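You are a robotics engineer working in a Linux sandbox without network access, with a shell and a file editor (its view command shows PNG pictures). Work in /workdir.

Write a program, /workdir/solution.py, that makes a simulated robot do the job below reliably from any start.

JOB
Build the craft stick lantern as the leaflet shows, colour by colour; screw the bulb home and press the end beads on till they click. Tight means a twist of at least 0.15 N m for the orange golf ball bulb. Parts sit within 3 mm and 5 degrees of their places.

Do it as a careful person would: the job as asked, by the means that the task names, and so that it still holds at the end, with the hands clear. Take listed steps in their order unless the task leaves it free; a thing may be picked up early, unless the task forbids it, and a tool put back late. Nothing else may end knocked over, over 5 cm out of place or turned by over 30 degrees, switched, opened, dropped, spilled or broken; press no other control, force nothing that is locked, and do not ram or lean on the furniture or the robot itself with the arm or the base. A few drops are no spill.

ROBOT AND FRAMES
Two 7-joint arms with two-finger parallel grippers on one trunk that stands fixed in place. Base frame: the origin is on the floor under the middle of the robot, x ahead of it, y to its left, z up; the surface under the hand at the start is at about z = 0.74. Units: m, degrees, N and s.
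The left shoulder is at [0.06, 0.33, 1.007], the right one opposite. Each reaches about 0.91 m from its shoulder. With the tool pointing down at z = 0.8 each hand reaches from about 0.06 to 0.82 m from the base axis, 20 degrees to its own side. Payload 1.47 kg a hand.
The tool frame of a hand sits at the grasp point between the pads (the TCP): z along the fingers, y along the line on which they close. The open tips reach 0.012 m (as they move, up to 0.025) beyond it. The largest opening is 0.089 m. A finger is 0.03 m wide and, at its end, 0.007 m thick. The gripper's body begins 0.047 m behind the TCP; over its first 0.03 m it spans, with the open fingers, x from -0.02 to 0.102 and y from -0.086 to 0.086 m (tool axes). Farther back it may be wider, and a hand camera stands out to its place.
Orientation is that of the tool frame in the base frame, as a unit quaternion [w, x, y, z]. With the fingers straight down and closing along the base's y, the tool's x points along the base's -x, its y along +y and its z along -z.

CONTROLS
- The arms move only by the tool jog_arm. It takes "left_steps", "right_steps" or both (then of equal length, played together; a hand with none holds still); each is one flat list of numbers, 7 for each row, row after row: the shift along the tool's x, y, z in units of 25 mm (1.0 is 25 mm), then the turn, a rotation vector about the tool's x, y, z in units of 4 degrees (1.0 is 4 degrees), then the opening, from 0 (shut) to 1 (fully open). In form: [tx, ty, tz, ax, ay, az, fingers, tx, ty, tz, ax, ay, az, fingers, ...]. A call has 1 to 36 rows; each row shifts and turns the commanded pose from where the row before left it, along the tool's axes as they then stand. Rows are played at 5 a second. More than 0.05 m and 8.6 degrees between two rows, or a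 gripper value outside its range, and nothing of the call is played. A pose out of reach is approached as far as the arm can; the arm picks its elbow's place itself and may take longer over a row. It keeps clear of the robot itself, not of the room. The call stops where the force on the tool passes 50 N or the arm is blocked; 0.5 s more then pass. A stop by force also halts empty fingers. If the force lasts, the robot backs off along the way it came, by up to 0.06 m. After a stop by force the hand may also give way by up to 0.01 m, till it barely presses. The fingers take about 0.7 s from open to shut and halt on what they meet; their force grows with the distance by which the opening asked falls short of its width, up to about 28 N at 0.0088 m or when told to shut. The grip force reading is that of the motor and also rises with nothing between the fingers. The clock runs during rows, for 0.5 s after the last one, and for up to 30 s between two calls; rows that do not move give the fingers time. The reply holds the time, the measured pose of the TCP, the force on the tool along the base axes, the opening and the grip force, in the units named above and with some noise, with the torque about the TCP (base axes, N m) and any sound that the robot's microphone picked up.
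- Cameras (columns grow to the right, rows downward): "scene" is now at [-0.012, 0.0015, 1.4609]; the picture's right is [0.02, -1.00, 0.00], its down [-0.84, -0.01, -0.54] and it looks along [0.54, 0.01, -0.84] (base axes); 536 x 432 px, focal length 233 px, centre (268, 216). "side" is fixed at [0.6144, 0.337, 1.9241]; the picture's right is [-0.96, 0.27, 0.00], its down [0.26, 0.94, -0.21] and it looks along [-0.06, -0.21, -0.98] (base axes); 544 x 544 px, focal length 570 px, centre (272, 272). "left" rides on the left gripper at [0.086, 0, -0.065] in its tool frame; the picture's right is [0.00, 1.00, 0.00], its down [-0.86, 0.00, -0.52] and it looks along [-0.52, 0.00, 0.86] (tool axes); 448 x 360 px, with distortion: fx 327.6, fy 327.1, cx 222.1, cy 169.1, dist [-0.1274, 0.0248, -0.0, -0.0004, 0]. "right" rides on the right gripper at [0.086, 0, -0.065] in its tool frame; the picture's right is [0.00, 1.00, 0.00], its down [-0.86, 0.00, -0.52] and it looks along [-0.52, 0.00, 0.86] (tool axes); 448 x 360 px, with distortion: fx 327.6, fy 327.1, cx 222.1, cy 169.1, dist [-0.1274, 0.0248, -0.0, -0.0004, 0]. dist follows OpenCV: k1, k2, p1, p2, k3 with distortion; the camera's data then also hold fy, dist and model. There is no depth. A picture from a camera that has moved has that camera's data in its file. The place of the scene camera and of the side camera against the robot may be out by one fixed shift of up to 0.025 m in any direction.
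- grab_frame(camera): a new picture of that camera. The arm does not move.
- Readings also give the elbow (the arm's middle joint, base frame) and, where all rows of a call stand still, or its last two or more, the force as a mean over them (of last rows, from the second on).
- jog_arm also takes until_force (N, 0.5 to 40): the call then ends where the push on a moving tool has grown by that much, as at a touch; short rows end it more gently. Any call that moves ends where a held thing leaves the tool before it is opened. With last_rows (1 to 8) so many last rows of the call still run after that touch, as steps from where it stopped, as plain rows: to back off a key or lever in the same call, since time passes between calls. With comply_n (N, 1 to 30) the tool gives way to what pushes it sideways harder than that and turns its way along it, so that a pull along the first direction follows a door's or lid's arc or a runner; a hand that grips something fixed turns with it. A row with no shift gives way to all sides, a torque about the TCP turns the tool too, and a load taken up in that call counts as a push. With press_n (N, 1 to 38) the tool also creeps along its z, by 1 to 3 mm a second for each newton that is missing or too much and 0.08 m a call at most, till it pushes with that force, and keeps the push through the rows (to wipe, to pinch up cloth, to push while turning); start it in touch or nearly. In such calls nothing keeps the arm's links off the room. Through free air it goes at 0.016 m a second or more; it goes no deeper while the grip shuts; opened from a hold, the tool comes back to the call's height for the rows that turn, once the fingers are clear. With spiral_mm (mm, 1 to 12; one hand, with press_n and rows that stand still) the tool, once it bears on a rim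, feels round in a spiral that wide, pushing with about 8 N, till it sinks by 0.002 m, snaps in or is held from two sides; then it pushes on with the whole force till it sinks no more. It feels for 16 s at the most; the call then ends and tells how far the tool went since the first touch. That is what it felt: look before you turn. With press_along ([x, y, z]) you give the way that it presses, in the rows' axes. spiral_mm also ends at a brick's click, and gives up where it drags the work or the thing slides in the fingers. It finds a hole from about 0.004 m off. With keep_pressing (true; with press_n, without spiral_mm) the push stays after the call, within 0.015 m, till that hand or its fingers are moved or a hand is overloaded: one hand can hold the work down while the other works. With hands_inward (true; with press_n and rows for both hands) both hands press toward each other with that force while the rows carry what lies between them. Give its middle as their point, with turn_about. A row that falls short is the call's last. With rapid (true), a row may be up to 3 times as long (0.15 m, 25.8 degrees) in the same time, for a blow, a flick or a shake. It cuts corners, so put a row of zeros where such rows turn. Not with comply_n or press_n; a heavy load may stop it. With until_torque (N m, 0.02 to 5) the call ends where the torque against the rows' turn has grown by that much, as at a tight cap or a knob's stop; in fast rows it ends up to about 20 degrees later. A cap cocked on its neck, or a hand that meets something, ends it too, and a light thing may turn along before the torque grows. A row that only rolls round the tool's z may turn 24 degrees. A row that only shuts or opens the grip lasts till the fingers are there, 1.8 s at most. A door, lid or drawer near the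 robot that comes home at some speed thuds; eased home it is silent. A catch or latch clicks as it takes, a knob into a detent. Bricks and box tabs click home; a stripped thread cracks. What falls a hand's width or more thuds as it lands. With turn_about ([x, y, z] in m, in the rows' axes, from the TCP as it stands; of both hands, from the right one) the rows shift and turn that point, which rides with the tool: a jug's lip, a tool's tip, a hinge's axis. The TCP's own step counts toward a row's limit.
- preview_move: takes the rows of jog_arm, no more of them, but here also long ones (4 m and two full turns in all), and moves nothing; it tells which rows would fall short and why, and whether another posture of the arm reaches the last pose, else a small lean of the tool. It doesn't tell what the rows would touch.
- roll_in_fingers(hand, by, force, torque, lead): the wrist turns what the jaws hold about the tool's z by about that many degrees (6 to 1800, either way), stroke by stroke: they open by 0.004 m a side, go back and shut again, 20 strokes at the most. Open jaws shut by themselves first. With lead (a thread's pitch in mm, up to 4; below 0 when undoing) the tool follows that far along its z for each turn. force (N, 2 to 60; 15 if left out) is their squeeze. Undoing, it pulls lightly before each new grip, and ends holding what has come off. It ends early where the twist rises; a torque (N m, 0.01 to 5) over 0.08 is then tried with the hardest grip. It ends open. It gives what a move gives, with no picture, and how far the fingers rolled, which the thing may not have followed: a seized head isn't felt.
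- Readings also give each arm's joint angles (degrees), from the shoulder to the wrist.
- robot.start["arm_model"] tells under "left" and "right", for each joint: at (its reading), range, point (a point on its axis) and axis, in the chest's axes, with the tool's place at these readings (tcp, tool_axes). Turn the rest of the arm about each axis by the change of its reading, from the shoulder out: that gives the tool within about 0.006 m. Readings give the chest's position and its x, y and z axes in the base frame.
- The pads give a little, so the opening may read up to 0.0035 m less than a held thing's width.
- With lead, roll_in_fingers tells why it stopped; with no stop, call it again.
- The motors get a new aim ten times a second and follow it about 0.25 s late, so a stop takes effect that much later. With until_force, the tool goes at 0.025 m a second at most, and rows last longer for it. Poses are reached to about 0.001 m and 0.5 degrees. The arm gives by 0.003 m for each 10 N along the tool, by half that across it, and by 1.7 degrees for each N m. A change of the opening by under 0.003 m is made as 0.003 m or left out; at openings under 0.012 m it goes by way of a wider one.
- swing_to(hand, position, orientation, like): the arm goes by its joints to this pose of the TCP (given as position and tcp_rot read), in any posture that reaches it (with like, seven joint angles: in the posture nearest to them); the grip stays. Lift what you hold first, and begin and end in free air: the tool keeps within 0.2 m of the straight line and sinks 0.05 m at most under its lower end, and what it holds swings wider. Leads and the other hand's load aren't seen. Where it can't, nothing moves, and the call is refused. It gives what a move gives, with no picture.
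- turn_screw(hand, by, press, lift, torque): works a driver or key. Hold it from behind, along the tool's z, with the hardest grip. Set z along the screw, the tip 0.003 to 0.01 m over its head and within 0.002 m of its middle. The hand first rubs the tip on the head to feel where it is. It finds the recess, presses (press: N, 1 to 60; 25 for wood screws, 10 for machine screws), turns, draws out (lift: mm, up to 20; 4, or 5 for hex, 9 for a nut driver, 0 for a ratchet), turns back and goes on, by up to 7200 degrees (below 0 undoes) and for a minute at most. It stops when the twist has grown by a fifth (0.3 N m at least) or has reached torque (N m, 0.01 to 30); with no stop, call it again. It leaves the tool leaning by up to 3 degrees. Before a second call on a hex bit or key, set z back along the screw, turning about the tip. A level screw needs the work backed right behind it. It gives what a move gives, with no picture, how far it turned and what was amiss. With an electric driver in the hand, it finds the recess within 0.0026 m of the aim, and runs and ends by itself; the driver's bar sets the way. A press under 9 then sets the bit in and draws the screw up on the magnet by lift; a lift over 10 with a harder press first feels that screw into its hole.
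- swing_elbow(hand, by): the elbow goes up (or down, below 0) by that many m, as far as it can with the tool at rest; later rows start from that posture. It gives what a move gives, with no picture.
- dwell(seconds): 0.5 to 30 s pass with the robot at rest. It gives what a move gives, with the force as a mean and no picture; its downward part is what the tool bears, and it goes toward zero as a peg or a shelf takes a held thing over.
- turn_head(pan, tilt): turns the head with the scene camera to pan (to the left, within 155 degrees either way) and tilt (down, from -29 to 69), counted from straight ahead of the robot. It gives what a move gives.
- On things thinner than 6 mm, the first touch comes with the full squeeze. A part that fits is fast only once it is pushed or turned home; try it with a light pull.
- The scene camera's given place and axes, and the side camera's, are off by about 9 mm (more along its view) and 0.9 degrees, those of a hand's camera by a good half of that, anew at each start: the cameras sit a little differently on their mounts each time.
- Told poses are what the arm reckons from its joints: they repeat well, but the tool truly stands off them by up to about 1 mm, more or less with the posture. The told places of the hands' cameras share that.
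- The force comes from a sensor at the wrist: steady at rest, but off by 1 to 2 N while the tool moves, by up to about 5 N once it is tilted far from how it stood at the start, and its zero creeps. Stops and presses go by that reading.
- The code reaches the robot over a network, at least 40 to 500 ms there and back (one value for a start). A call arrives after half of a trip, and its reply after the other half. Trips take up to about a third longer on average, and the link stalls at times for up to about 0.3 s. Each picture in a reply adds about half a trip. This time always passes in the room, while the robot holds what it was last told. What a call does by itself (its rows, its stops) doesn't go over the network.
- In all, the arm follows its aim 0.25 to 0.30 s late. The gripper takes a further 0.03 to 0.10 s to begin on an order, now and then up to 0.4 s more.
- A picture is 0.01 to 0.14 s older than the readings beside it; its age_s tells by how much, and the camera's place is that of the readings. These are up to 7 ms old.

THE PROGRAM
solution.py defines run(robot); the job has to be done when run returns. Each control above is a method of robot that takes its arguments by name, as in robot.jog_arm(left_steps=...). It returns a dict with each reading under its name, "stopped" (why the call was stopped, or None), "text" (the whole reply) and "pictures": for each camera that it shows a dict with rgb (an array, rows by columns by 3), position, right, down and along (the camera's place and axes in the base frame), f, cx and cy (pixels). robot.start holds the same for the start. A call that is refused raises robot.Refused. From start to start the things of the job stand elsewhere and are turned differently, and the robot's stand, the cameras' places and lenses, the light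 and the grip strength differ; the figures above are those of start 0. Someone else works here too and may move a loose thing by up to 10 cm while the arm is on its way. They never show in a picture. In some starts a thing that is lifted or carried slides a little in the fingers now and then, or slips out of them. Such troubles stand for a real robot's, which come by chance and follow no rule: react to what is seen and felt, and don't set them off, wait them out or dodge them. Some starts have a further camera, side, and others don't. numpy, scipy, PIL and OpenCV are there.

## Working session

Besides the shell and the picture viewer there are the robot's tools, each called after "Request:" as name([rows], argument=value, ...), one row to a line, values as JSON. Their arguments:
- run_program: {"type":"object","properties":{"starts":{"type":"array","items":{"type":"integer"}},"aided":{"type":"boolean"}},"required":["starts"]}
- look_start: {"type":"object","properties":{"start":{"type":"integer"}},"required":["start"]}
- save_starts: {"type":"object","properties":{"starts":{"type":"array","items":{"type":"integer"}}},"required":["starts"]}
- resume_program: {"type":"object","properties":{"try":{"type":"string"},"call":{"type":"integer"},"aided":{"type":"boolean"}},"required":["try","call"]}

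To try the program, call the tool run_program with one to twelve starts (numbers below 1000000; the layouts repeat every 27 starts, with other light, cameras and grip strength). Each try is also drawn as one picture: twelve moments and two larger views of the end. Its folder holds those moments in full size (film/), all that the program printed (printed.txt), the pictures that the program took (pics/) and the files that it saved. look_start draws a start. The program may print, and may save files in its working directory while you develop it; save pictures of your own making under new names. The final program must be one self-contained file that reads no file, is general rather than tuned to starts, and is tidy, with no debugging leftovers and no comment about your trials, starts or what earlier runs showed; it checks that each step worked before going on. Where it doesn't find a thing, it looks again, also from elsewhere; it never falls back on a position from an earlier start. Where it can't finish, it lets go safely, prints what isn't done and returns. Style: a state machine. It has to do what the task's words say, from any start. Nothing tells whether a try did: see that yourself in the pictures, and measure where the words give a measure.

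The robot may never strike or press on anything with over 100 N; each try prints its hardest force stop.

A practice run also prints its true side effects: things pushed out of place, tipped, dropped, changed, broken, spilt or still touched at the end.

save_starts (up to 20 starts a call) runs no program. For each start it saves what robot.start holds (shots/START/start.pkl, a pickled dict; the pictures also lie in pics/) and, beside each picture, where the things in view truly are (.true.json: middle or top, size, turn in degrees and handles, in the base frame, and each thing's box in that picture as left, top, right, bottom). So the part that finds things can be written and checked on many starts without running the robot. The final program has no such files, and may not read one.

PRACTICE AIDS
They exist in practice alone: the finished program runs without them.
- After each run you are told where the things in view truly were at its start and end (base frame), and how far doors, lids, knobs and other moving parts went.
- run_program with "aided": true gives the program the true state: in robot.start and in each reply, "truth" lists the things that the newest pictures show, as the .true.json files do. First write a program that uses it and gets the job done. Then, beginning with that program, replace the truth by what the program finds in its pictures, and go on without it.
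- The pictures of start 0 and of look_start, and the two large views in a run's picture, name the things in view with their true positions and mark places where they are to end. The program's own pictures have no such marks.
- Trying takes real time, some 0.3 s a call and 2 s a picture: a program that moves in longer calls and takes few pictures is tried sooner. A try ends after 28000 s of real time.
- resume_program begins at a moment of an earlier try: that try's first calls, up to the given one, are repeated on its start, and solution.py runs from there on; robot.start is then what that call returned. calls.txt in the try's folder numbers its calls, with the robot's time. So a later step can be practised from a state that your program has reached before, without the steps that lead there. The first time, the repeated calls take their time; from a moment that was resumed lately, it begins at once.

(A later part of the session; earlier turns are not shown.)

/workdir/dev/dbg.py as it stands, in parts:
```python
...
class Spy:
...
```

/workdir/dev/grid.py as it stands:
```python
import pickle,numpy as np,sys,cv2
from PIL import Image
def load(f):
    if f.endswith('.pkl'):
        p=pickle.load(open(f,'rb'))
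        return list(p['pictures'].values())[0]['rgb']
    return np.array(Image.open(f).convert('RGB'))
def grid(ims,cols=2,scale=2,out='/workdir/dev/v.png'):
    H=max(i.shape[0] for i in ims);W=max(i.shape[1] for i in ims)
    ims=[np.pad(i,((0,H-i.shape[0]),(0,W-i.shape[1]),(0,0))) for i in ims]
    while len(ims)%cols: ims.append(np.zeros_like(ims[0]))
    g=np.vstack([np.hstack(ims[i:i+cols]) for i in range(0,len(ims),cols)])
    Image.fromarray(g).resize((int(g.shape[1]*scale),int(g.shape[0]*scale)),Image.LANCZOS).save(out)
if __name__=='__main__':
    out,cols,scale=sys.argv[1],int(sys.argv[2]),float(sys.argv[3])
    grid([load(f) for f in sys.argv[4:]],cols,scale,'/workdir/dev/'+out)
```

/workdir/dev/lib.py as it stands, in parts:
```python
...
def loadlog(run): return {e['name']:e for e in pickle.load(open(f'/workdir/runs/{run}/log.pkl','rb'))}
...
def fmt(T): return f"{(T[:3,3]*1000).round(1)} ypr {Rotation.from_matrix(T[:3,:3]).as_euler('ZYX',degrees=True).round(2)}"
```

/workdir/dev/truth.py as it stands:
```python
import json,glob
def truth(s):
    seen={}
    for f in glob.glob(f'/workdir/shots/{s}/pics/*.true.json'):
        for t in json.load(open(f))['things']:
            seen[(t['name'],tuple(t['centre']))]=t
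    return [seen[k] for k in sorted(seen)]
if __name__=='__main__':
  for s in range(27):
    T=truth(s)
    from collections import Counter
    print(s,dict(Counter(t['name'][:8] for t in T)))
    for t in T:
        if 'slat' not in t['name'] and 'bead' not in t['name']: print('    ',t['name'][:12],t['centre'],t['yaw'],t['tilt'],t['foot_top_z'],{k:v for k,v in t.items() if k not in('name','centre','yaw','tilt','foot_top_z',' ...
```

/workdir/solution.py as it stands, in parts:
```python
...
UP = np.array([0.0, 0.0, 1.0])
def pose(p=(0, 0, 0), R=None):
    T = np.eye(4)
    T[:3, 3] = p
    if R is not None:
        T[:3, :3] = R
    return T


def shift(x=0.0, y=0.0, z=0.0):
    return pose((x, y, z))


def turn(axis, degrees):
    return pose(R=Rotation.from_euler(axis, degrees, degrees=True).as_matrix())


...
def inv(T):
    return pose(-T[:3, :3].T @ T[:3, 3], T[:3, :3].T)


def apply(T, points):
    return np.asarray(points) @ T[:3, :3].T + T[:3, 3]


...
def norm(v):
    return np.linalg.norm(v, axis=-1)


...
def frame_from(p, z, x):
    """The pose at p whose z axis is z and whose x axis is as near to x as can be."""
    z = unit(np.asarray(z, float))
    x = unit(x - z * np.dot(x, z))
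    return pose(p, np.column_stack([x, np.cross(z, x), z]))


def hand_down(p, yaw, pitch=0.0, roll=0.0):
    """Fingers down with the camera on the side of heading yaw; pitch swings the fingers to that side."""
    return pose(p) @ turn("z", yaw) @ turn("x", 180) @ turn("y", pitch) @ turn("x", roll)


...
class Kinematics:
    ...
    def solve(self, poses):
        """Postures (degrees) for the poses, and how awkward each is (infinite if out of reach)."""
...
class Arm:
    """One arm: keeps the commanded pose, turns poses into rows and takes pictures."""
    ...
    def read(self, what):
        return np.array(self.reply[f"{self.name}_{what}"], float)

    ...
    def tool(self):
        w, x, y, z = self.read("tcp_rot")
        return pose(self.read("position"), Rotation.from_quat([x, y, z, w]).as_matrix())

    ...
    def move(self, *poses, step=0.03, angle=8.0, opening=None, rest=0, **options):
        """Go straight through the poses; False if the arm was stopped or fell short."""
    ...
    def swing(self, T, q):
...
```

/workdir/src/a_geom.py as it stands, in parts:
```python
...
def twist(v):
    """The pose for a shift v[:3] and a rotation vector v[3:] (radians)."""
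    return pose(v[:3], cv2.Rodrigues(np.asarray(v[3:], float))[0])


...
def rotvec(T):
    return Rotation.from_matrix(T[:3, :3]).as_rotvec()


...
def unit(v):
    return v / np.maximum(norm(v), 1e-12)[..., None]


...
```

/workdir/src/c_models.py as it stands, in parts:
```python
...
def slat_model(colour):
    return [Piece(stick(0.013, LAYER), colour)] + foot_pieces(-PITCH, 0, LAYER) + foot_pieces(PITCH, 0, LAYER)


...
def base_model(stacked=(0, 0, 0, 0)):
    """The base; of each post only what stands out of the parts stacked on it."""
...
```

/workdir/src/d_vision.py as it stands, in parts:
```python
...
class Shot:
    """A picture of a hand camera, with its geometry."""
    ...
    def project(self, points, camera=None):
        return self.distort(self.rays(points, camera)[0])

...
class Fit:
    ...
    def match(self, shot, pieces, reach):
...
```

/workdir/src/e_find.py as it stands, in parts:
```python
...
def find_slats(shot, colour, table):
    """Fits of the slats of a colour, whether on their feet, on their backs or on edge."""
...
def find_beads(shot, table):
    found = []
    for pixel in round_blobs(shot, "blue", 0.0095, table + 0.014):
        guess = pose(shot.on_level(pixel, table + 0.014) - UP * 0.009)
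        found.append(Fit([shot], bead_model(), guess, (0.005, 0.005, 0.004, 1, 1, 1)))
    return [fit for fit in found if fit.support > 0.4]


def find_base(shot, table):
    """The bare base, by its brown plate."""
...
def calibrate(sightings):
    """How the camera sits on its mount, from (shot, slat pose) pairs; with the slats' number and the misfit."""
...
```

View /workdir/dev/v.png

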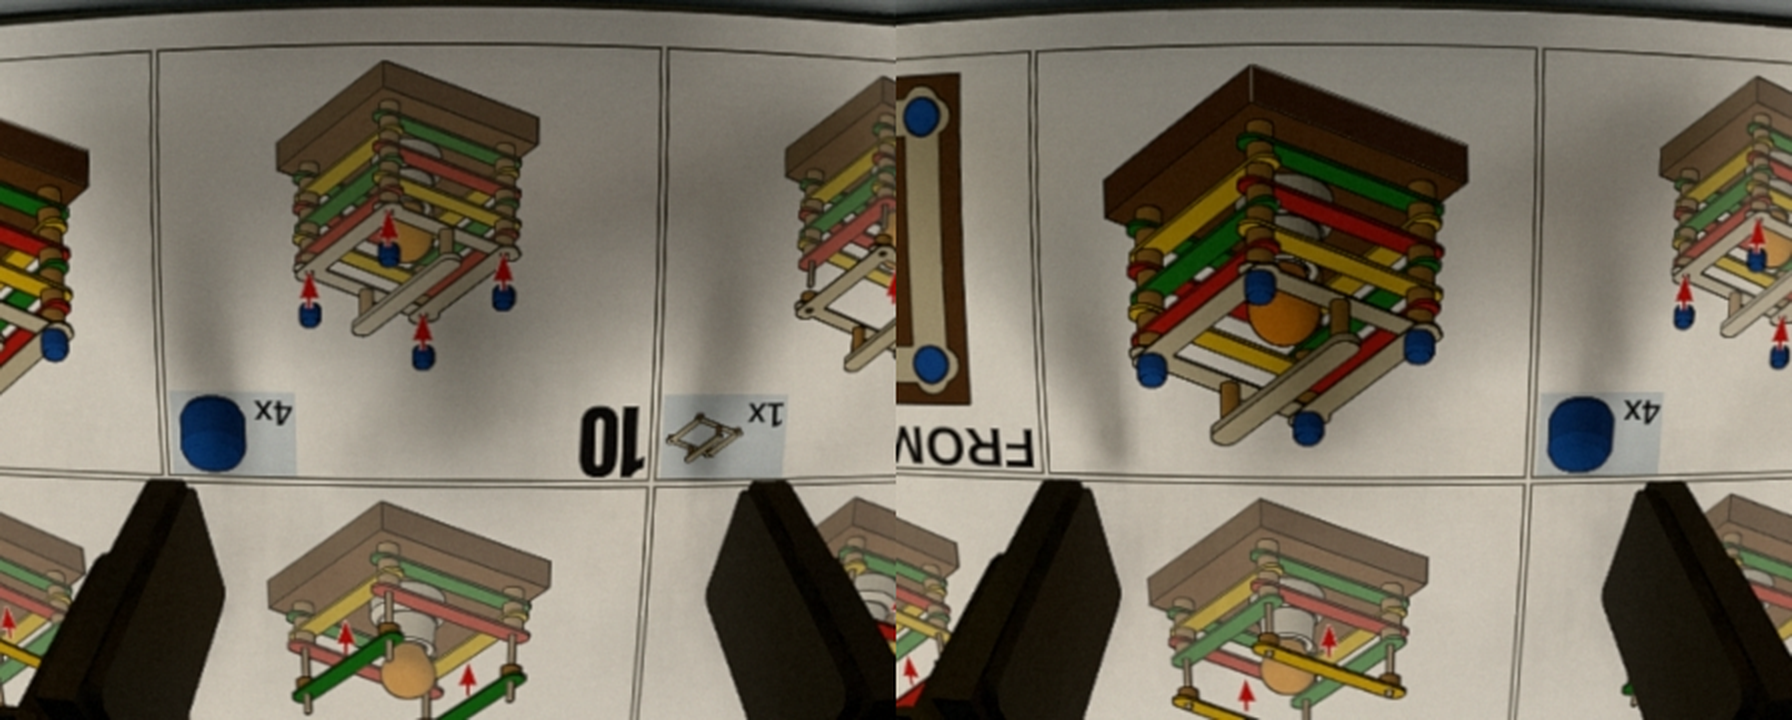

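View /workdir/runs/010_start1/film.png

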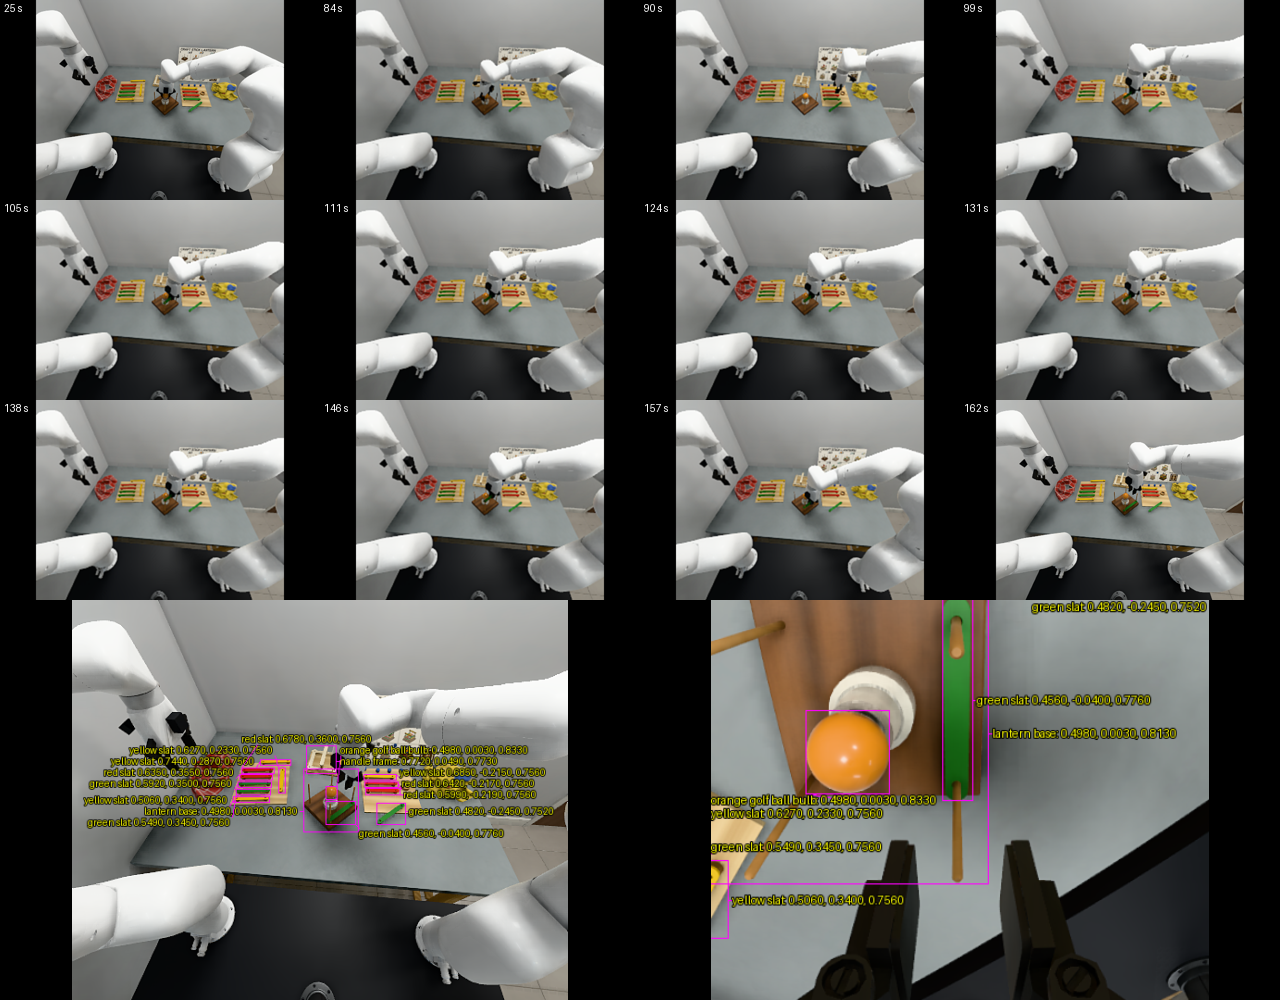

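```bash
cd /workdir
cat > dev/exp8.py <<'E'
np.set_printoptions(precision=4, suppress=True, linewidth=170)
def view_pose(target, dist, yaw, pitch):
    T = hand_down((0,0,0), yaw, pitch)
    T[:3,3] = np.array(target) - apply(T @ MOUNT, [0,0,dist])
    return T
def view_from(a, target, dist, az, tilt):
    eye = np.array(target) + dist*apply(turn('z',az)@turn('y',tilt), UP)
    C = frame_from(eye, np.array(target)-eye, np.array([0,1.,0.01]))
    Ts = [C@turn('z',r)@inv(MOUNT) for r in range(0,360,20)]
    q,c = a.kin.solve(Ts)
    c = c + np.array([ (np.degrees(np.arccos(-T[2,2]))/45)**2 for T in Ts])
    i = np.argmin(c)
    return Ts[i] if np.isfinite(c[i]) else None
def run(robot):
    robot = Spy(robot)
    arms = {h: Arm(robot, h) for h in ('left','right')}
    log = []
    def goto(a, T):
        if T is None: return False
        q, c = a.kin.solve([T])
        if not np.isfinite(c[0]): return False
        try: a.swing(T, q[0])
        except Trouble as e: print(e); return False
        return True
    def snap(a, name):
        a.move(rest=1)
        r = robot.grab_frame(camera=a.name)
        log.append(dict(name=name, hand=a.name, pic=r['pictures'][a.name], tool=a.tool, aim=a.aim, gap=a.gap, truth=r.get('truth'), q=a.read('joint angles')))
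        return Shot(r['pictures'][a.name], a.tool[:3,3], a.gap, np.eye(4))
    for a in arms.values():
        T=a.aim.copy(); T[2,3]=max(T[2,3],1.06); a.move(T)
        goto(a, hand_down((0.40, 0.42*a.side, 1.08), 90*a.side, 0))
    for h in ('right','left'):
        a = arms[h]; s = a.side
        goto(a, view_pose((0.6,0.29*s,0.75),0.46,0,31)); sh=snap(a,f'{h}0')
        found=[f.pose[:3,3] for c in ('red','green','yellow') for f in find_slats(sh,c,TABLE)]
        y=np.median([p[1] for p in found]) if found else 0.29*s
        for i,(t,d,yaw,pitch) in enumerate([((0.68,y,0.75),0.34,0,45), ((0.62,y,0.75),0.30,90,0), ((0.62,y,0.75),0.30,-90,0)]):
            if goto(a, view_pose(t, d, yaw, pitch)): snap(a, f'{h}{i+1}')
        if h=='right':
            for i,dy in enumerate((0.025,-0.025)):
                goto(a, view_pose((0.9,y+dy,0.85),0.5,0,70)); snap(a,f'leaf{i}')
            sh=snap(a,'leaf2')
            beads=[f.pose[:3,3] for e in log[:2] for f in find_beads(Shot(e['pic'],e['tool'][:3,3],e['gap'],np.eye(4)),TABLE)]
            beads=[b for b in beads if b[0]>0.68]
            beads=[b for i,b in enumerate(beads) if all(norm(b-o)>0.07 for o in beads[:i])]
            for k,b in enumerate(beads[:3]):
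                for j,(az,tilt) in enumerate(((180,5),(125,40),(235,40))):
                    T=view_from(a,(b[0],b[1],0.755),0.24,az,tilt)
                    if T is not None and T[2,3]>0.83 and goto(a,T): snap(a,f'bead{k}_{j}')
                a.move(shift(x=-0.05,z=0.08)@a.aim)
        goto(a, view_pose((0.52,0,0.8),0.42,-30*s,25)); sh=snap(a,f'{h}base')
        b=find_base(sh,TABLE)
        if b:
            c=b[0].pose[:3,3]
            for j,(az,tilt) in enumerate(((180,5),(180-60*s,35),(180+10*s,40))):
                if goto(a,view_from(a,c+UP*0.1,0.26,az,tilt)): snap(a,f'{h}base{j}')
        goto(a, view_pose((0.80,0.05,0.76),0.40,-25*s,45)); sh=snap(a,f'{h}frame')
        goto(a, hand_down((0.40, 0.42*a.side, 1.08), 90*a.side, 0))
    pickle.dump(log, open('log.pkl','wb'))
E
cat src/*.py dev/dbg.py dev/exp8.py > solution.py
```

```text
(no output)
```

Request:
run_program(starts=[1,9,23,26], aided=true)

```text
start 1: the program ran to its end; ended at 150 s after 88 calls; force stops 0; side effects: none; picture: runs/015_start1/film.png
truly, at the start (base frame, m): lantern base middle [0.499, 0.003, 0.813], turned 136.0 degrees; green slat middle [0.592, 0.35, 0.756], turned -84.0 degrees; green slat middle [0.482, -0.245, 0.752], turned 130.0 degrees; yellow slat middle [0.506, 0.34, 0.756], turned -84.0 degrees; yellow slat middle [0.744, 0.287, 0.756], turned -83.0 degrees; red slat middle [0.642, -0.217, 0.756], turned -87.0 degrees; red slat middle [0.635, 0.355, 0.756], turned -84.0 degrees; green slat middle [0.555, -0.222, 0.756], turned -87.0 degrees; green slat middle [0.549, 0.345, 0.756], turned -84.0 degrees; yellow slat middle [0.627, 0.233, 0.756], turned 6.0 degrees; yellow slat middle [0.685, -0.215, 0.756], turned -87.0 degrees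; red slat middle [0.678, 0.36, 0.756], turned -84.0 degrees; red slat middle [0.599, -0.219, 0.756], turned -87.0 degrees; handle frame middle [0.772, 0.049, 0.773], turned -96.0 degrees; orange golf ball bulb middle [0.636, -0.327, 0.785], turned 93.0 degrees; blue end bead middle [0.734, -0.15, 0.757], turned 87.0 degrees
truly, at the end (base frame, m): lantern base middle [0.499, 0.003, 0.813], turned 136.0 degrees; green slat middle [0.592, 0.35, 0.756], turned -84.0 degrees; green slat middle [0.482, -0.245, 0.752], turned 130.0 degrees; yellow slat middle [0.506, 0.34, 0.756], turned -84.0 degrees; yellow slat middle [0.744, 0.287, 0.756], turned -83.0 degrees; red slat middle [0.642, -0.217, 0.756], turned -87.0 degrees; red slat middle [0.635, 0.355, 0.756], turned -84.0 degrees; green slat middle [0.555, -0.222, 0.756], turned -87.0 degrees; green slat middle [0.549, 0.345, 0.756], turned -84.0 degrees; yellow slat middle [0.627, 0.233, 0.756], turned 6.0 degrees; yellow slat middle [0.685, -0.215, 0.756], turned -87.0 degrees; red slat middle [0.678, 0.36, 0.756], turned -84.0 degrees; red slat middle [0.599, -0.219, 0.756], turned -87.0 degrees; handle frame middle [0.772, 0.049, 0.773], turned -96.0 degrees; orange golf ball bulb middle [0.636, -0.327, 0.785], turned 93.0 degrees; blue end bead middle [0.734, -0.15, 0.757], turned 87.0 degrees

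start 9: the program ran to its end; ended at 148 s after 88 calls; force stops 0; side effects: none; picture: runs/015_start9/film.png
truly, at the start (base frame, m): lantern base middle [0.546, 0.082, 0.813], turned 26.0 degrees; green slat middle [0.648, 0.374, 0.756], turned -87.0 degrees; green slat middle [0.463, -0.152, 0.748], turned -75.0 degrees; yellow slat middle [0.562, 0.37, 0.756], turned -87.0 degrees; yellow slat middle [0.777, 0.381, 0.756], turned -87.0 degrees; red slat middle [0.692, -0.19, 0.756], turned -90.0 degrees; red slat middle [0.691, 0.377, 0.756], turned -87.0 degrees; green slat middle [0.605, -0.19, 0.756], turned -90.0 degrees; green slat middle [0.605, 0.372, 0.756], turned -87.0 degrees; yellow slat middle [0.676, 0.256, 0.756], turned 3.0 degrees; yellow slat middle [0.735, -0.19, 0.756], turned -90.0 degrees; red slat middle [0.734, 0.379, 0.756], turned -87.0 degrees; red slat middle [0.648, -0.19, 0.756], turned -90.0 degrees; handle frame middle [0.866, 0.161, 0.769], turned 142.0 degrees; orange golf ball bulb middle [0.626, -0.319, 0.767], turned 18.0 degrees; blue end bead middle [0.834, -0.108, 0.749], turned -13.0 degrees
truly, at the end (base frame, m): lantern base middle [0.546, 0.082, 0.813], turned 26.0 degrees; green slat middle [0.648, 0.374, 0.756], turned -87.0 degrees; green slat middle [0.463, -0.152, 0.748], turned -75.0 degrees; yellow slat middle [0.562, 0.37, 0.756], turned -87.0 degrees; yellow slat middle [0.777, 0.381, 0.756], turned -87.0 degrees; red slat middle [0.692, -0.19, 0.756], turned -90.0 degrees; red slat middle [0.691, 0.377, 0.756], turned -87.0 degrees; green slat middle [0.605, -0.19, 0.756], turned -90.0 degrees; green slat middle [0.605, 0.372, 0.756], turned -87.0 degrees; yellow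 slat middle [0.676, 0.256, 0.756], turned 3.0 degrees; yellow slat middle [0.735, -0.19, 0.756], turned -90.0 degrees; red slat middle [0.734, 0.379, 0.756], turned -87.0 degrees; red slat middle [0.648, -0.19, 0.756], turned -90.0 degrees; handle frame middle [0.866, 0.161, 0.769], turned 142.0 degrees; orange golf ball bulb middle [0.626, -0.319, 0.767], turned 18.0 degrees; blue end bead middle [0.834, -0.108, 0.749], turned -13.0 degrees

start 23: the program ran to its end; ended at 168 s after 98 calls; force stops 0; side effects: none; picture: runs/015_start23/film.png
truly, at the start (base frame, m): lantern base middle [0.536, -0.063, 0.813], turned 104.0 degrees; green slat middle [0.599, 0.274, 0.756], turned -95.0 degrees; green slat middle [0.4, -0.362, 0.748], turned -73.0 degrees; yellow slat middle [0.513, 0.281, 0.756], turned -95.0 degrees; yellow slat middle [0.728, 0.264, 0.756], turned -95.0 degrees; red slat middle [0.642, -0.34, 0.756], turned -90.0 degrees; red slat middle [0.642, 0.271, 0.756], turned -95.0 degrees; green slat middle [0.555, -0.34, 0.756], turned -90.0 degrees; green slat middle [0.556, 0.278, 0.756], turned -95.0 degrees; yellow slat middle [0.611, 0.153, 0.756], turned -5.0 degrees; yellow slat middle [0.685, -0.34, 0.756], turned -90.0 degrees; red slat middle [0.685, 0.267, 0.756], turned -95.0 degrees; red slat middle [0.602, -0.265, 0.752], turned -90.0 degrees; handle frame middle [0.752, 0.002, 0.769], turned -69.0 degrees; orange golf ball bulb middle [0.753, -0.472, 0.764], turned -33.0 degrees; blue end bead middle [0.785, -0.268, 0.749], turned 35.0 degrees
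truly, at the end (base frame, m): lantern base middle [0.536, -0.063, 0.813], turned 104.0 degrees; green slat middle [0.599, 0.274, 0.756], turned -95.0 degrees; green slat middle [0.4, -0.362, 0.748], turned -73.0 degrees; yellow slat middle [0.513, 0.281, 0.756], turned -95.0 degrees; yellow slat middle [0.728, 0.264, 0.756], turned -95.0 degrees; red slat middle [0.642, -0.34, 0.756], turned -90.0 degrees; red slat middle [0.642, 0.271, 0.756], turned -95.0 degrees; green slat middle [0.555, -0.34, 0.756], turned -90.0 degrees; green slat middle [0.556, 0.278, 0.756], turned -95.0 degrees; yellow slat middle [0.611, 0.153, 0.756], turned -5.0 degrees; yellow slat middle [0.685, -0.34, 0.756], turned -90.0 degrees; red slat middle [0.685, 0.267, 0.756], turned -95.0 degrees; red slat middle [0.602, -0.265, 0.752], turned -90.0 degrees; handle frame middle [0.752, 0.002, 0.769], turned -69.0 degrees; orange golf ball bulb middle [0.753, -0.472, 0.764], turned -33.0 degrees; blue end bead middle [0.785, -0.268, 0.749], turned 35.0 degrees

start 26: the program ran to its end; ended at 168 s after 88 calls; force stops 0; side effects: none; picture: runs/015_start26/film.png
truly, at the start (base frame, m): lantern base middle [0.521, 0.019, 0.813], turned -19.0 degrees; green slat middle [0.598, 0.355, 0.756], turned -90.0 degrees; green slat middle [0.527, -0.277, 0.756], turned 117.0 degrees; yellow slat middle [0.486, 0.301, 0.752], turned -103.0 degrees; yellow slat middle [0.753, 0.304, 0.752], turned 107.0 degrees; red slat middle [0.635, -0.242, 0.756], turned -90.0 degrees; red slat middle [0.641, 0.355, 0.756], turned -90.0 degrees; green slat middle [0.425, -0.256, 0.748], turned 68.0 degrees; green slat middle [0.555, 0.355, 0.756], turned -90.0 degrees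; yellow slat middle [0.604, 0.217, 0.756], turned -168.0 degrees; yellow slat middle [0.678, -0.242, 0.756], turned -90.0 degrees; red slat middle [0.685, 0.355, 0.756], turned -90.0 degrees; red slat middle [0.592, -0.242, 0.756], turned -90.0 degrees; handle frame middle [0.792, 0.107, 0.769], turned 156.0 degrees; orange golf ball bulb middle [0.623, -0.352, 0.785], turned 90.0 degrees; blue end bead middle [0.721, -0.187, 0.757], turned 90.0 degrees
truly, at the end (base frame, m): lantern base middle [0.521, 0.019, 0.813], turned -19.0 degrees; green slat middle [0.598, 0.355, 0.756], turned -90.0 degrees; green slat middle [0.527, -0.277, 0.756], turned 117.0 degrees; yellow slat middle [0.486, 0.301, 0.752], turned -103.0 degrees; yellow slat middle [0.753, 0.304, 0.752], turned 107.0 degrees; red slat middle [0.635, -0.242, 0.756], turned -90.0 degrees; red slat middle [0.641, 0.355, 0.756], turned -90.0 degrees; green slat middle [0.425, -0.256, 0.748], turned 68.0 degrees; green slat middle [0.555, 0.355, 0.756], turned -90.0 degrees; yellow slat middle [0.604, 0.217, 0.756], turned -168.0 degrees; yellow slat middle [0.678, -0.242, 0.756], turned -90.0 degrees; red slat middle [0.685, 0.355, 0.756], turned -90.0 degrees; red slat middle [0.592, -0.242, 0.756], turned -90.0 degrees; handle frame middle [0.792, 0.107, 0.769], turned 156.0 degrees; orange golf ball bulb middle [0.623, -0.352, 0.785], turned 90.0 degrees; blue end bead middle [0.721, -0.187, 0.757], turned 90.0 degrees
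```

```bash
cd /workdir
python3 - <<'E'
exec(open('dev/lib.py').read())
L=loadlog('015_start26'); print(list(L))
grid([e['pic']['rgb'] for k,e in L.items() if not k.startswith('left') and k!='leaf2'][:16],4,0.95)
E
```

```text
['right0', 'right1', 'right2', 'right3', 'leaf0', 'leaf1', 'leaf2', 'bead0_0', 'bead0_1', 'bead0_2', 'bead1_0', 'bead1_1', 'bead1_2', 'rightbase', 'rightbase0', 'rightbase1', 'rightbase2', 'rightframe', 'left0', 'left1', 'left2', 'left3', 'leftbase', 'leftbase0', 'leftbase1', 'leftbase2', 'leftframe']
```

View /workdir/dev/v.png

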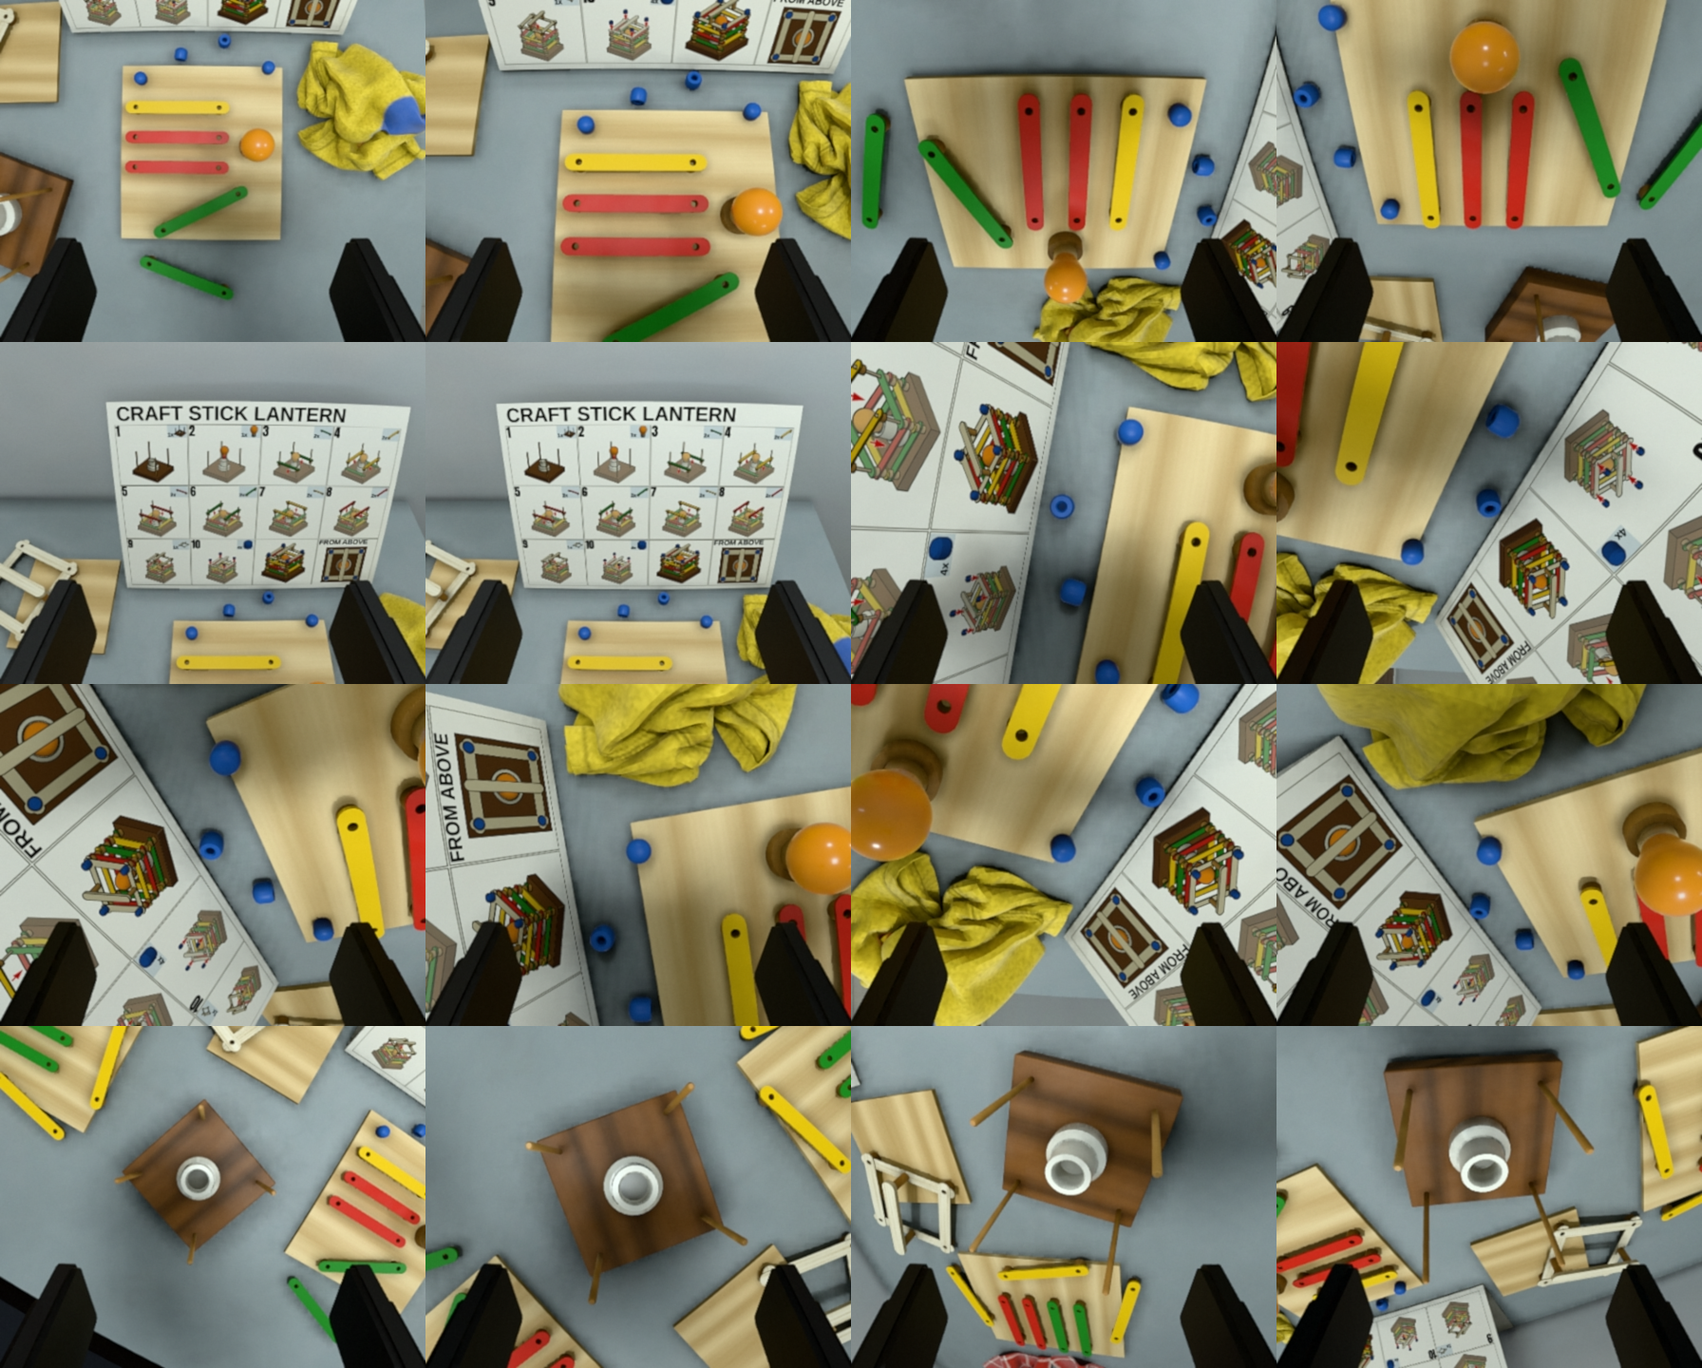

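```bash
cd /workdir && cat > dev/t6.py <<'E'
exec(open('/workdir/dev/lib.py').read())
out={}
for s in (1,9,23,26):
    L=loadlog(f'015_start{s}')
    for h in ('right','left'):
        M=np.eye(4)
        for it in range(2):
            shots=[Shot(L[f'{h}{i}']['pic'],L[f'{h}{i}']['tool'][:3,3],L[f'{h}{i}']['gap'],M) for i in range(4)]
            S=[(sh,f.pose) for sh in shots for c in ('red','green','yellow') for f in find_slats(sh,c,TABLE)]
            M=calibrate(S)
            print(s,h,len(S),(M[:3,3]*1000).round(2),np.degrees(rotvec(M)).round(3), 'slat z',np.median([T[2,3] for _,T in S]).round(4))
        out[s,h]=M
pickle.dump(out,open('/workdir/dev/mounts.pkl','wb'))
E
time python3 dev/t6.py
```

```text
1 right 19 [-1.13 -1.95  2.38] [-0.336  0.205  0.038] slat z 0.7473
1 right 19 [-1.18 -1.91  2.46] [-0.329  0.213  0.037] slat z 0.746
1 left 28 [3.23 0.99 6.1 ] [ 0.155 -0.144 -0.087] slat z 0.75
1 left 28 [3.17 1.03 6.23] [ 0.161 -0.132 -0.09 ] slat z 0.7464
9 right 19 [ -4.39  -6.27 -11.69] [-0.356  0.196  0.531] slat z 0.7397
9 right 19 [ -4.52  -6.11 -12.05] [-0.317  0.211  0.483] slat z 0.7462
9 left 30 [-2.33 -2.45 -9.94] [-0.105  0.795 -0.149] slat z 0.7407
9 left 28 [ -2.47  -2.36 -10.26] [-0.082  0.819 -0.182] slat z 0.7464
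23 right 18 [ 1.95 -0.24  5.63] [-0.086 -0.011 -0.006] slat z 0.7481
23 right 19 [ 1.91 -0.13  5.89] [-0.068 -0.003  0.006] slat z 0.7448
23 left 28 [-0.69  2.46 -1.15] [ 0.695 -0.58   0.796] slat z 0.7451
23 left 28 [-0.57  2.46 -1.16] [ 0.698 -0.601  0.782] slat z 0.7457
26 right 20 [-1.55 -4.43  1.96] [-0.39   0.279 -0.485] slat z 0.7467
26 right 20 [-1.51 -4.36  2.06] [-0.378  0.274 -0.492] slat z 0.7451
26 left 26 [-1.11  0.07 -0.71] [-0.297 -0.276 -0.473] slat z 0.7449
26 left 26 [-1.08  0.03 -0.72] [-0.303 -0.279 -0.458] slat z 0.7459
real	1m33.248s
user	1m40.826s
sys	0m0.406s
```

```bash
cd /workdir && cat > dev/t7.py <<'E'
exec(open('/workdir/dev/lib.py').read())
mounts=pickle.load(open('/workdir/dev/mounts.pkl','rb'))
def mk(e,M): return Shot(e['pic'],e['tool'][:3,3],e['gap'],M)
def groups(jobs, reach=2):
    """jobs: (shots,pieces,T). Solves for radial and height corrections per ring."""
    rows=[];keys={}
    for j,(shots,pieces,T) in enumerate(jobs):
        f=Fit(shots,pieces,T,(0.003,0.003,0.003,0.1,0.1,2),(2,))
        for sh in shots:
            _,P,n,tg,bel,own=f.match(sh,pieces,reach)
            if not len(P): continue
            pr=lambda Q,v=np.zeros(6): np.sum((sh.project(apply(f.pose@twist(v),Q))-tg)*n,1)
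            r=pr(P); Jp=np.column_stack([pr(P,d)-r for d in np.eye(6)*1e-5])/1e-5
            mid=np.array([o.middle for o in own]); rad=P-mid; rad[:,2]=0
            for i,o in enumerate(own):
                ext=np.ptp(o.points,axis=0)
                if len(o.points)==8: k=np.argmax(np.abs(rad[i,:2])); v=np.zeros(3); v[k]=np.sign(rad[i,k]); rad[i]=v
                elif abs(ext[0]-ext[1])>0.01:
                    k=np.argmax(ext[:2]); h=(ext[k]-ext[1-k])/2; rad[i,k]-=np.clip(rad[i,k],-h,h)
            rad=unit(rad); Jr=(pr(P+rad*1e-5)-r)/1e-5; Jz=(pr(P+UP*1e-5)-r)/1e-5
            for i,o in enumerate(own):
                zs=np.unique(o.points[:,2].round(4)); d=np.abs(zs-P[i,2])
                end='end' if abs(np.ptp(o.points,axis=0)[0]-np.ptp(o.points,axis=0)[1])>0.01 and len(o.points)>8 and abs(rad[i,np.argmax(np.ptp(o.points,axis=0)[:2])])>0.5 else ''
                key=(('stick' if o.colour in ('red','green','yellow') else o.colour)+end, round(zs[d.argmin()]*1000,1) if d.min()<2e-4 else 'side')
                rows.append((j,keys.setdefault(key,len(keys)),r[i],Jp[i],Jr[i],Jz[i],bel[i]))
        jobs[j]=(shots,pieces,f.pose)
    A=np.zeros((len(rows),6*len(jobs)+2*len(keys)+1));r=np.array([x[2] for x in rows]);w0=np.array([x[6] for x in rows])
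    for i,(j,k,_,Jp,Jr,Jz,_) in enumerate(rows):
        A[i,6*j:6*j+6]=Jp; A[i,6*len(jobs)+2*k]=Jr; A[i,6*len(jobs)+2*k+1]=Jz
    prior=np.concatenate([np.tile([1/.003,1/.003,1/.003,1/.001,1/.001,1/.03],len(jobs)),np.tile([1/.003,1/.002],len(keys)),[1]])
    x=np.zeros(A.shape[1])
    for sc in (2,1,.6,.5,.5):
        w=w0/(1+((r+A@x)/sc)**2)**2
        H=A.T@(A*w[:,None])+np.diag(prior**2); x=-np.linalg.solve(H,A.T@(w*r))
    zs=np.array([jobs[j][2][2,3]+x[6*j+2] for j in range(len(jobs))])
    print('origin z',zs.round(4))
    ks=np.array([q[1] for q in rows])
    for key,k in sorted(keys.items(),key=str):
        if (ks==k).sum()>30: print(key,(ks==k).sum(),'dr %.2f dz %.2f'%tuple(x[6*len(jobs)+2*k:6*len(jobs)+2*k+2]*1000),'inl %.2f'%np.mean((np.abs(r+A@x)[ks==k]<0.7)&(w0[ks==k]>0.1)))
    return jobs
def tpose(t,h): return pose(np.array(t['centre'])-UP*h)@turn('z',t['yaw'])
if __name__=='__main__':
    jobs=[]
    for s in (1,9,23,26):
        L=loadlog(f'015_start{s}'); b=[t for t in truth(s) if 'base' in t['name']][0]
        for h in ('right','left'):
            shots=[mk(e,mounts[s,h]) for k,e in L.items() if k.startswith(h+'base')]
            f=Fit(shots,base_model(),tpose(b,0.073),(0.003,0.003,0.003,0.1,0.1,2)); print(s,h,fmt(f.pose),b['centre'],b['yaw'])
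            jobs.append((shots,base_model(),f.pose))
    groups(jobs,3)
    jobs=[]
    for s in (1,9,23,26):
        L=loadlog(f'015_start{s}')
        for h in ('right','left'):
            shots=[mk(L[f'{h}{i}'],mounts[s,h]) for i in range(4)]
            for t in [t for t in truth(s) if 'slat' in t['name'] and t['centre'][2]==0.756 and t['tilt']==0 and (t['centre'][1]>0)==(h=='left')][:2]:
                m=slat_model(t['name'].split()[0]); f=Fit(shots,m,tpose(t,0.008),(0.003,0.003,0.003,0.1,0.1,2)); jobs.append((shots,m,f.pose))
    groups(jobs)
E
time python3 dev/t7.py
```

```text
1 right [498.9   4.2 741.7] ypr [136.03  -0.05  -0.07] [0.499, 0.003, 0.813] 136.0
1 left [498.8   3.5 741.6] ypr [136.06   0.01   0.02] [0.499, 0.003, 0.813] 136.0
9 right [545.7  83.2 742.1] ypr [26.34 -0.09  0.05] [0.546, 0.082, 0.813] 26.0
9 left [546.9  82.5 742.5] ypr [26.61 -0.07 -0.02] [0.546, 0.082, 0.813] 26.0
23 right [536.3 -62.9 741.2] ypr [104.31   0.05  -0.05] [0.536, -0.063, 0.813] 104.0
23 left [536.5 -62.4 741.4] ypr [103.73  -0.02  -0.14] [0.536, -0.063, 0.813] 104.0
26 right [520.8  19.9 741.4] ypr [-18.89  -0.01  -0.02] [0.521, 0.019, 0.813] -19.0
26 left [520.3  19.2 741.7] ypr [-19.04  -0.02  -0.07] [0.521, 0.019, 0.813] -19.0
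origin z [0.7415 0.7414 0.742  0.7423 0.7411 0.7413 0.7413 0.7414]
('brown', np.float64(25.0)) 5880 dr -0.15 dz 0.47 inl 0.80
('china', 'side') 114 dr 0.89 dz 0.51 inl 0.87
('china', np.float64(25.0)) 548 dr 0.66 dz 1.39 inl 0.79
('china', np.float64(44.0)) 900 dr 1.16 dz 0.76 inl 1.00
('hole', np.float64(80.1)) 1009 dr 0.48 dz -1.39 inl 0.96
('post', 'side') 5133 dr 0.38 dz -0.69 inl 0.87
('post', np.float64(143.0)) 316 dr 0.05 dz -0.11 inl 0.73
('post', np.float64(145.0)) 59 dr 0.02 dz -0.54 inl 0.69
('post', np.float64(25.0)) 309 dr 0.36 dz 1.70 inl 0.81
('rim', 'side') 66 dr -1.07 dz 0.11 inl 0.79
('rim', np.float64(0.0)) 985 dr -0.30 dz 0.26 inl 0.75
('white', 'side') 218 dr 0.84 dz 0.14 inl 0.36
('white', np.float64(51.0)) 480 dr 0.57 dz -2.19 inl 0.39
('white', np.float64(80.0)) 855 dr 1.04 dz -0.97 inl 0.87
origin z [0.7482 0.7482 0.7485 0.7484 0.7489 0.7489 0.749  0.7492 0.7478 0.7478 0.7475 0.7475 0.7481 0.7478 0.7485 0.7485]
('foot', np.float64(0.0)) 41 dr 0.39 dz -0.20 inl 0.98
('hole', np.float64(15.1)) 1524 dr -0.17 dz -0.03 inl 0.98
('stick', np.float64(13.0)) 2124 dr 0.08 dz 1.76 inl 0.89
('stick', np.float64(15.0)) 3434 dr 0.09 dz -0.78 inl 1.00
('stickend', np.float64(13.0)) 265 dr 0.48 dz -0.18 inl 0.65
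('stickend', np.float64(15.0)) 522 dr 0.56 dz -0.35 inl 0.97
real	0m7.383s
user	0m7.278s
sys	0m0.519s
```

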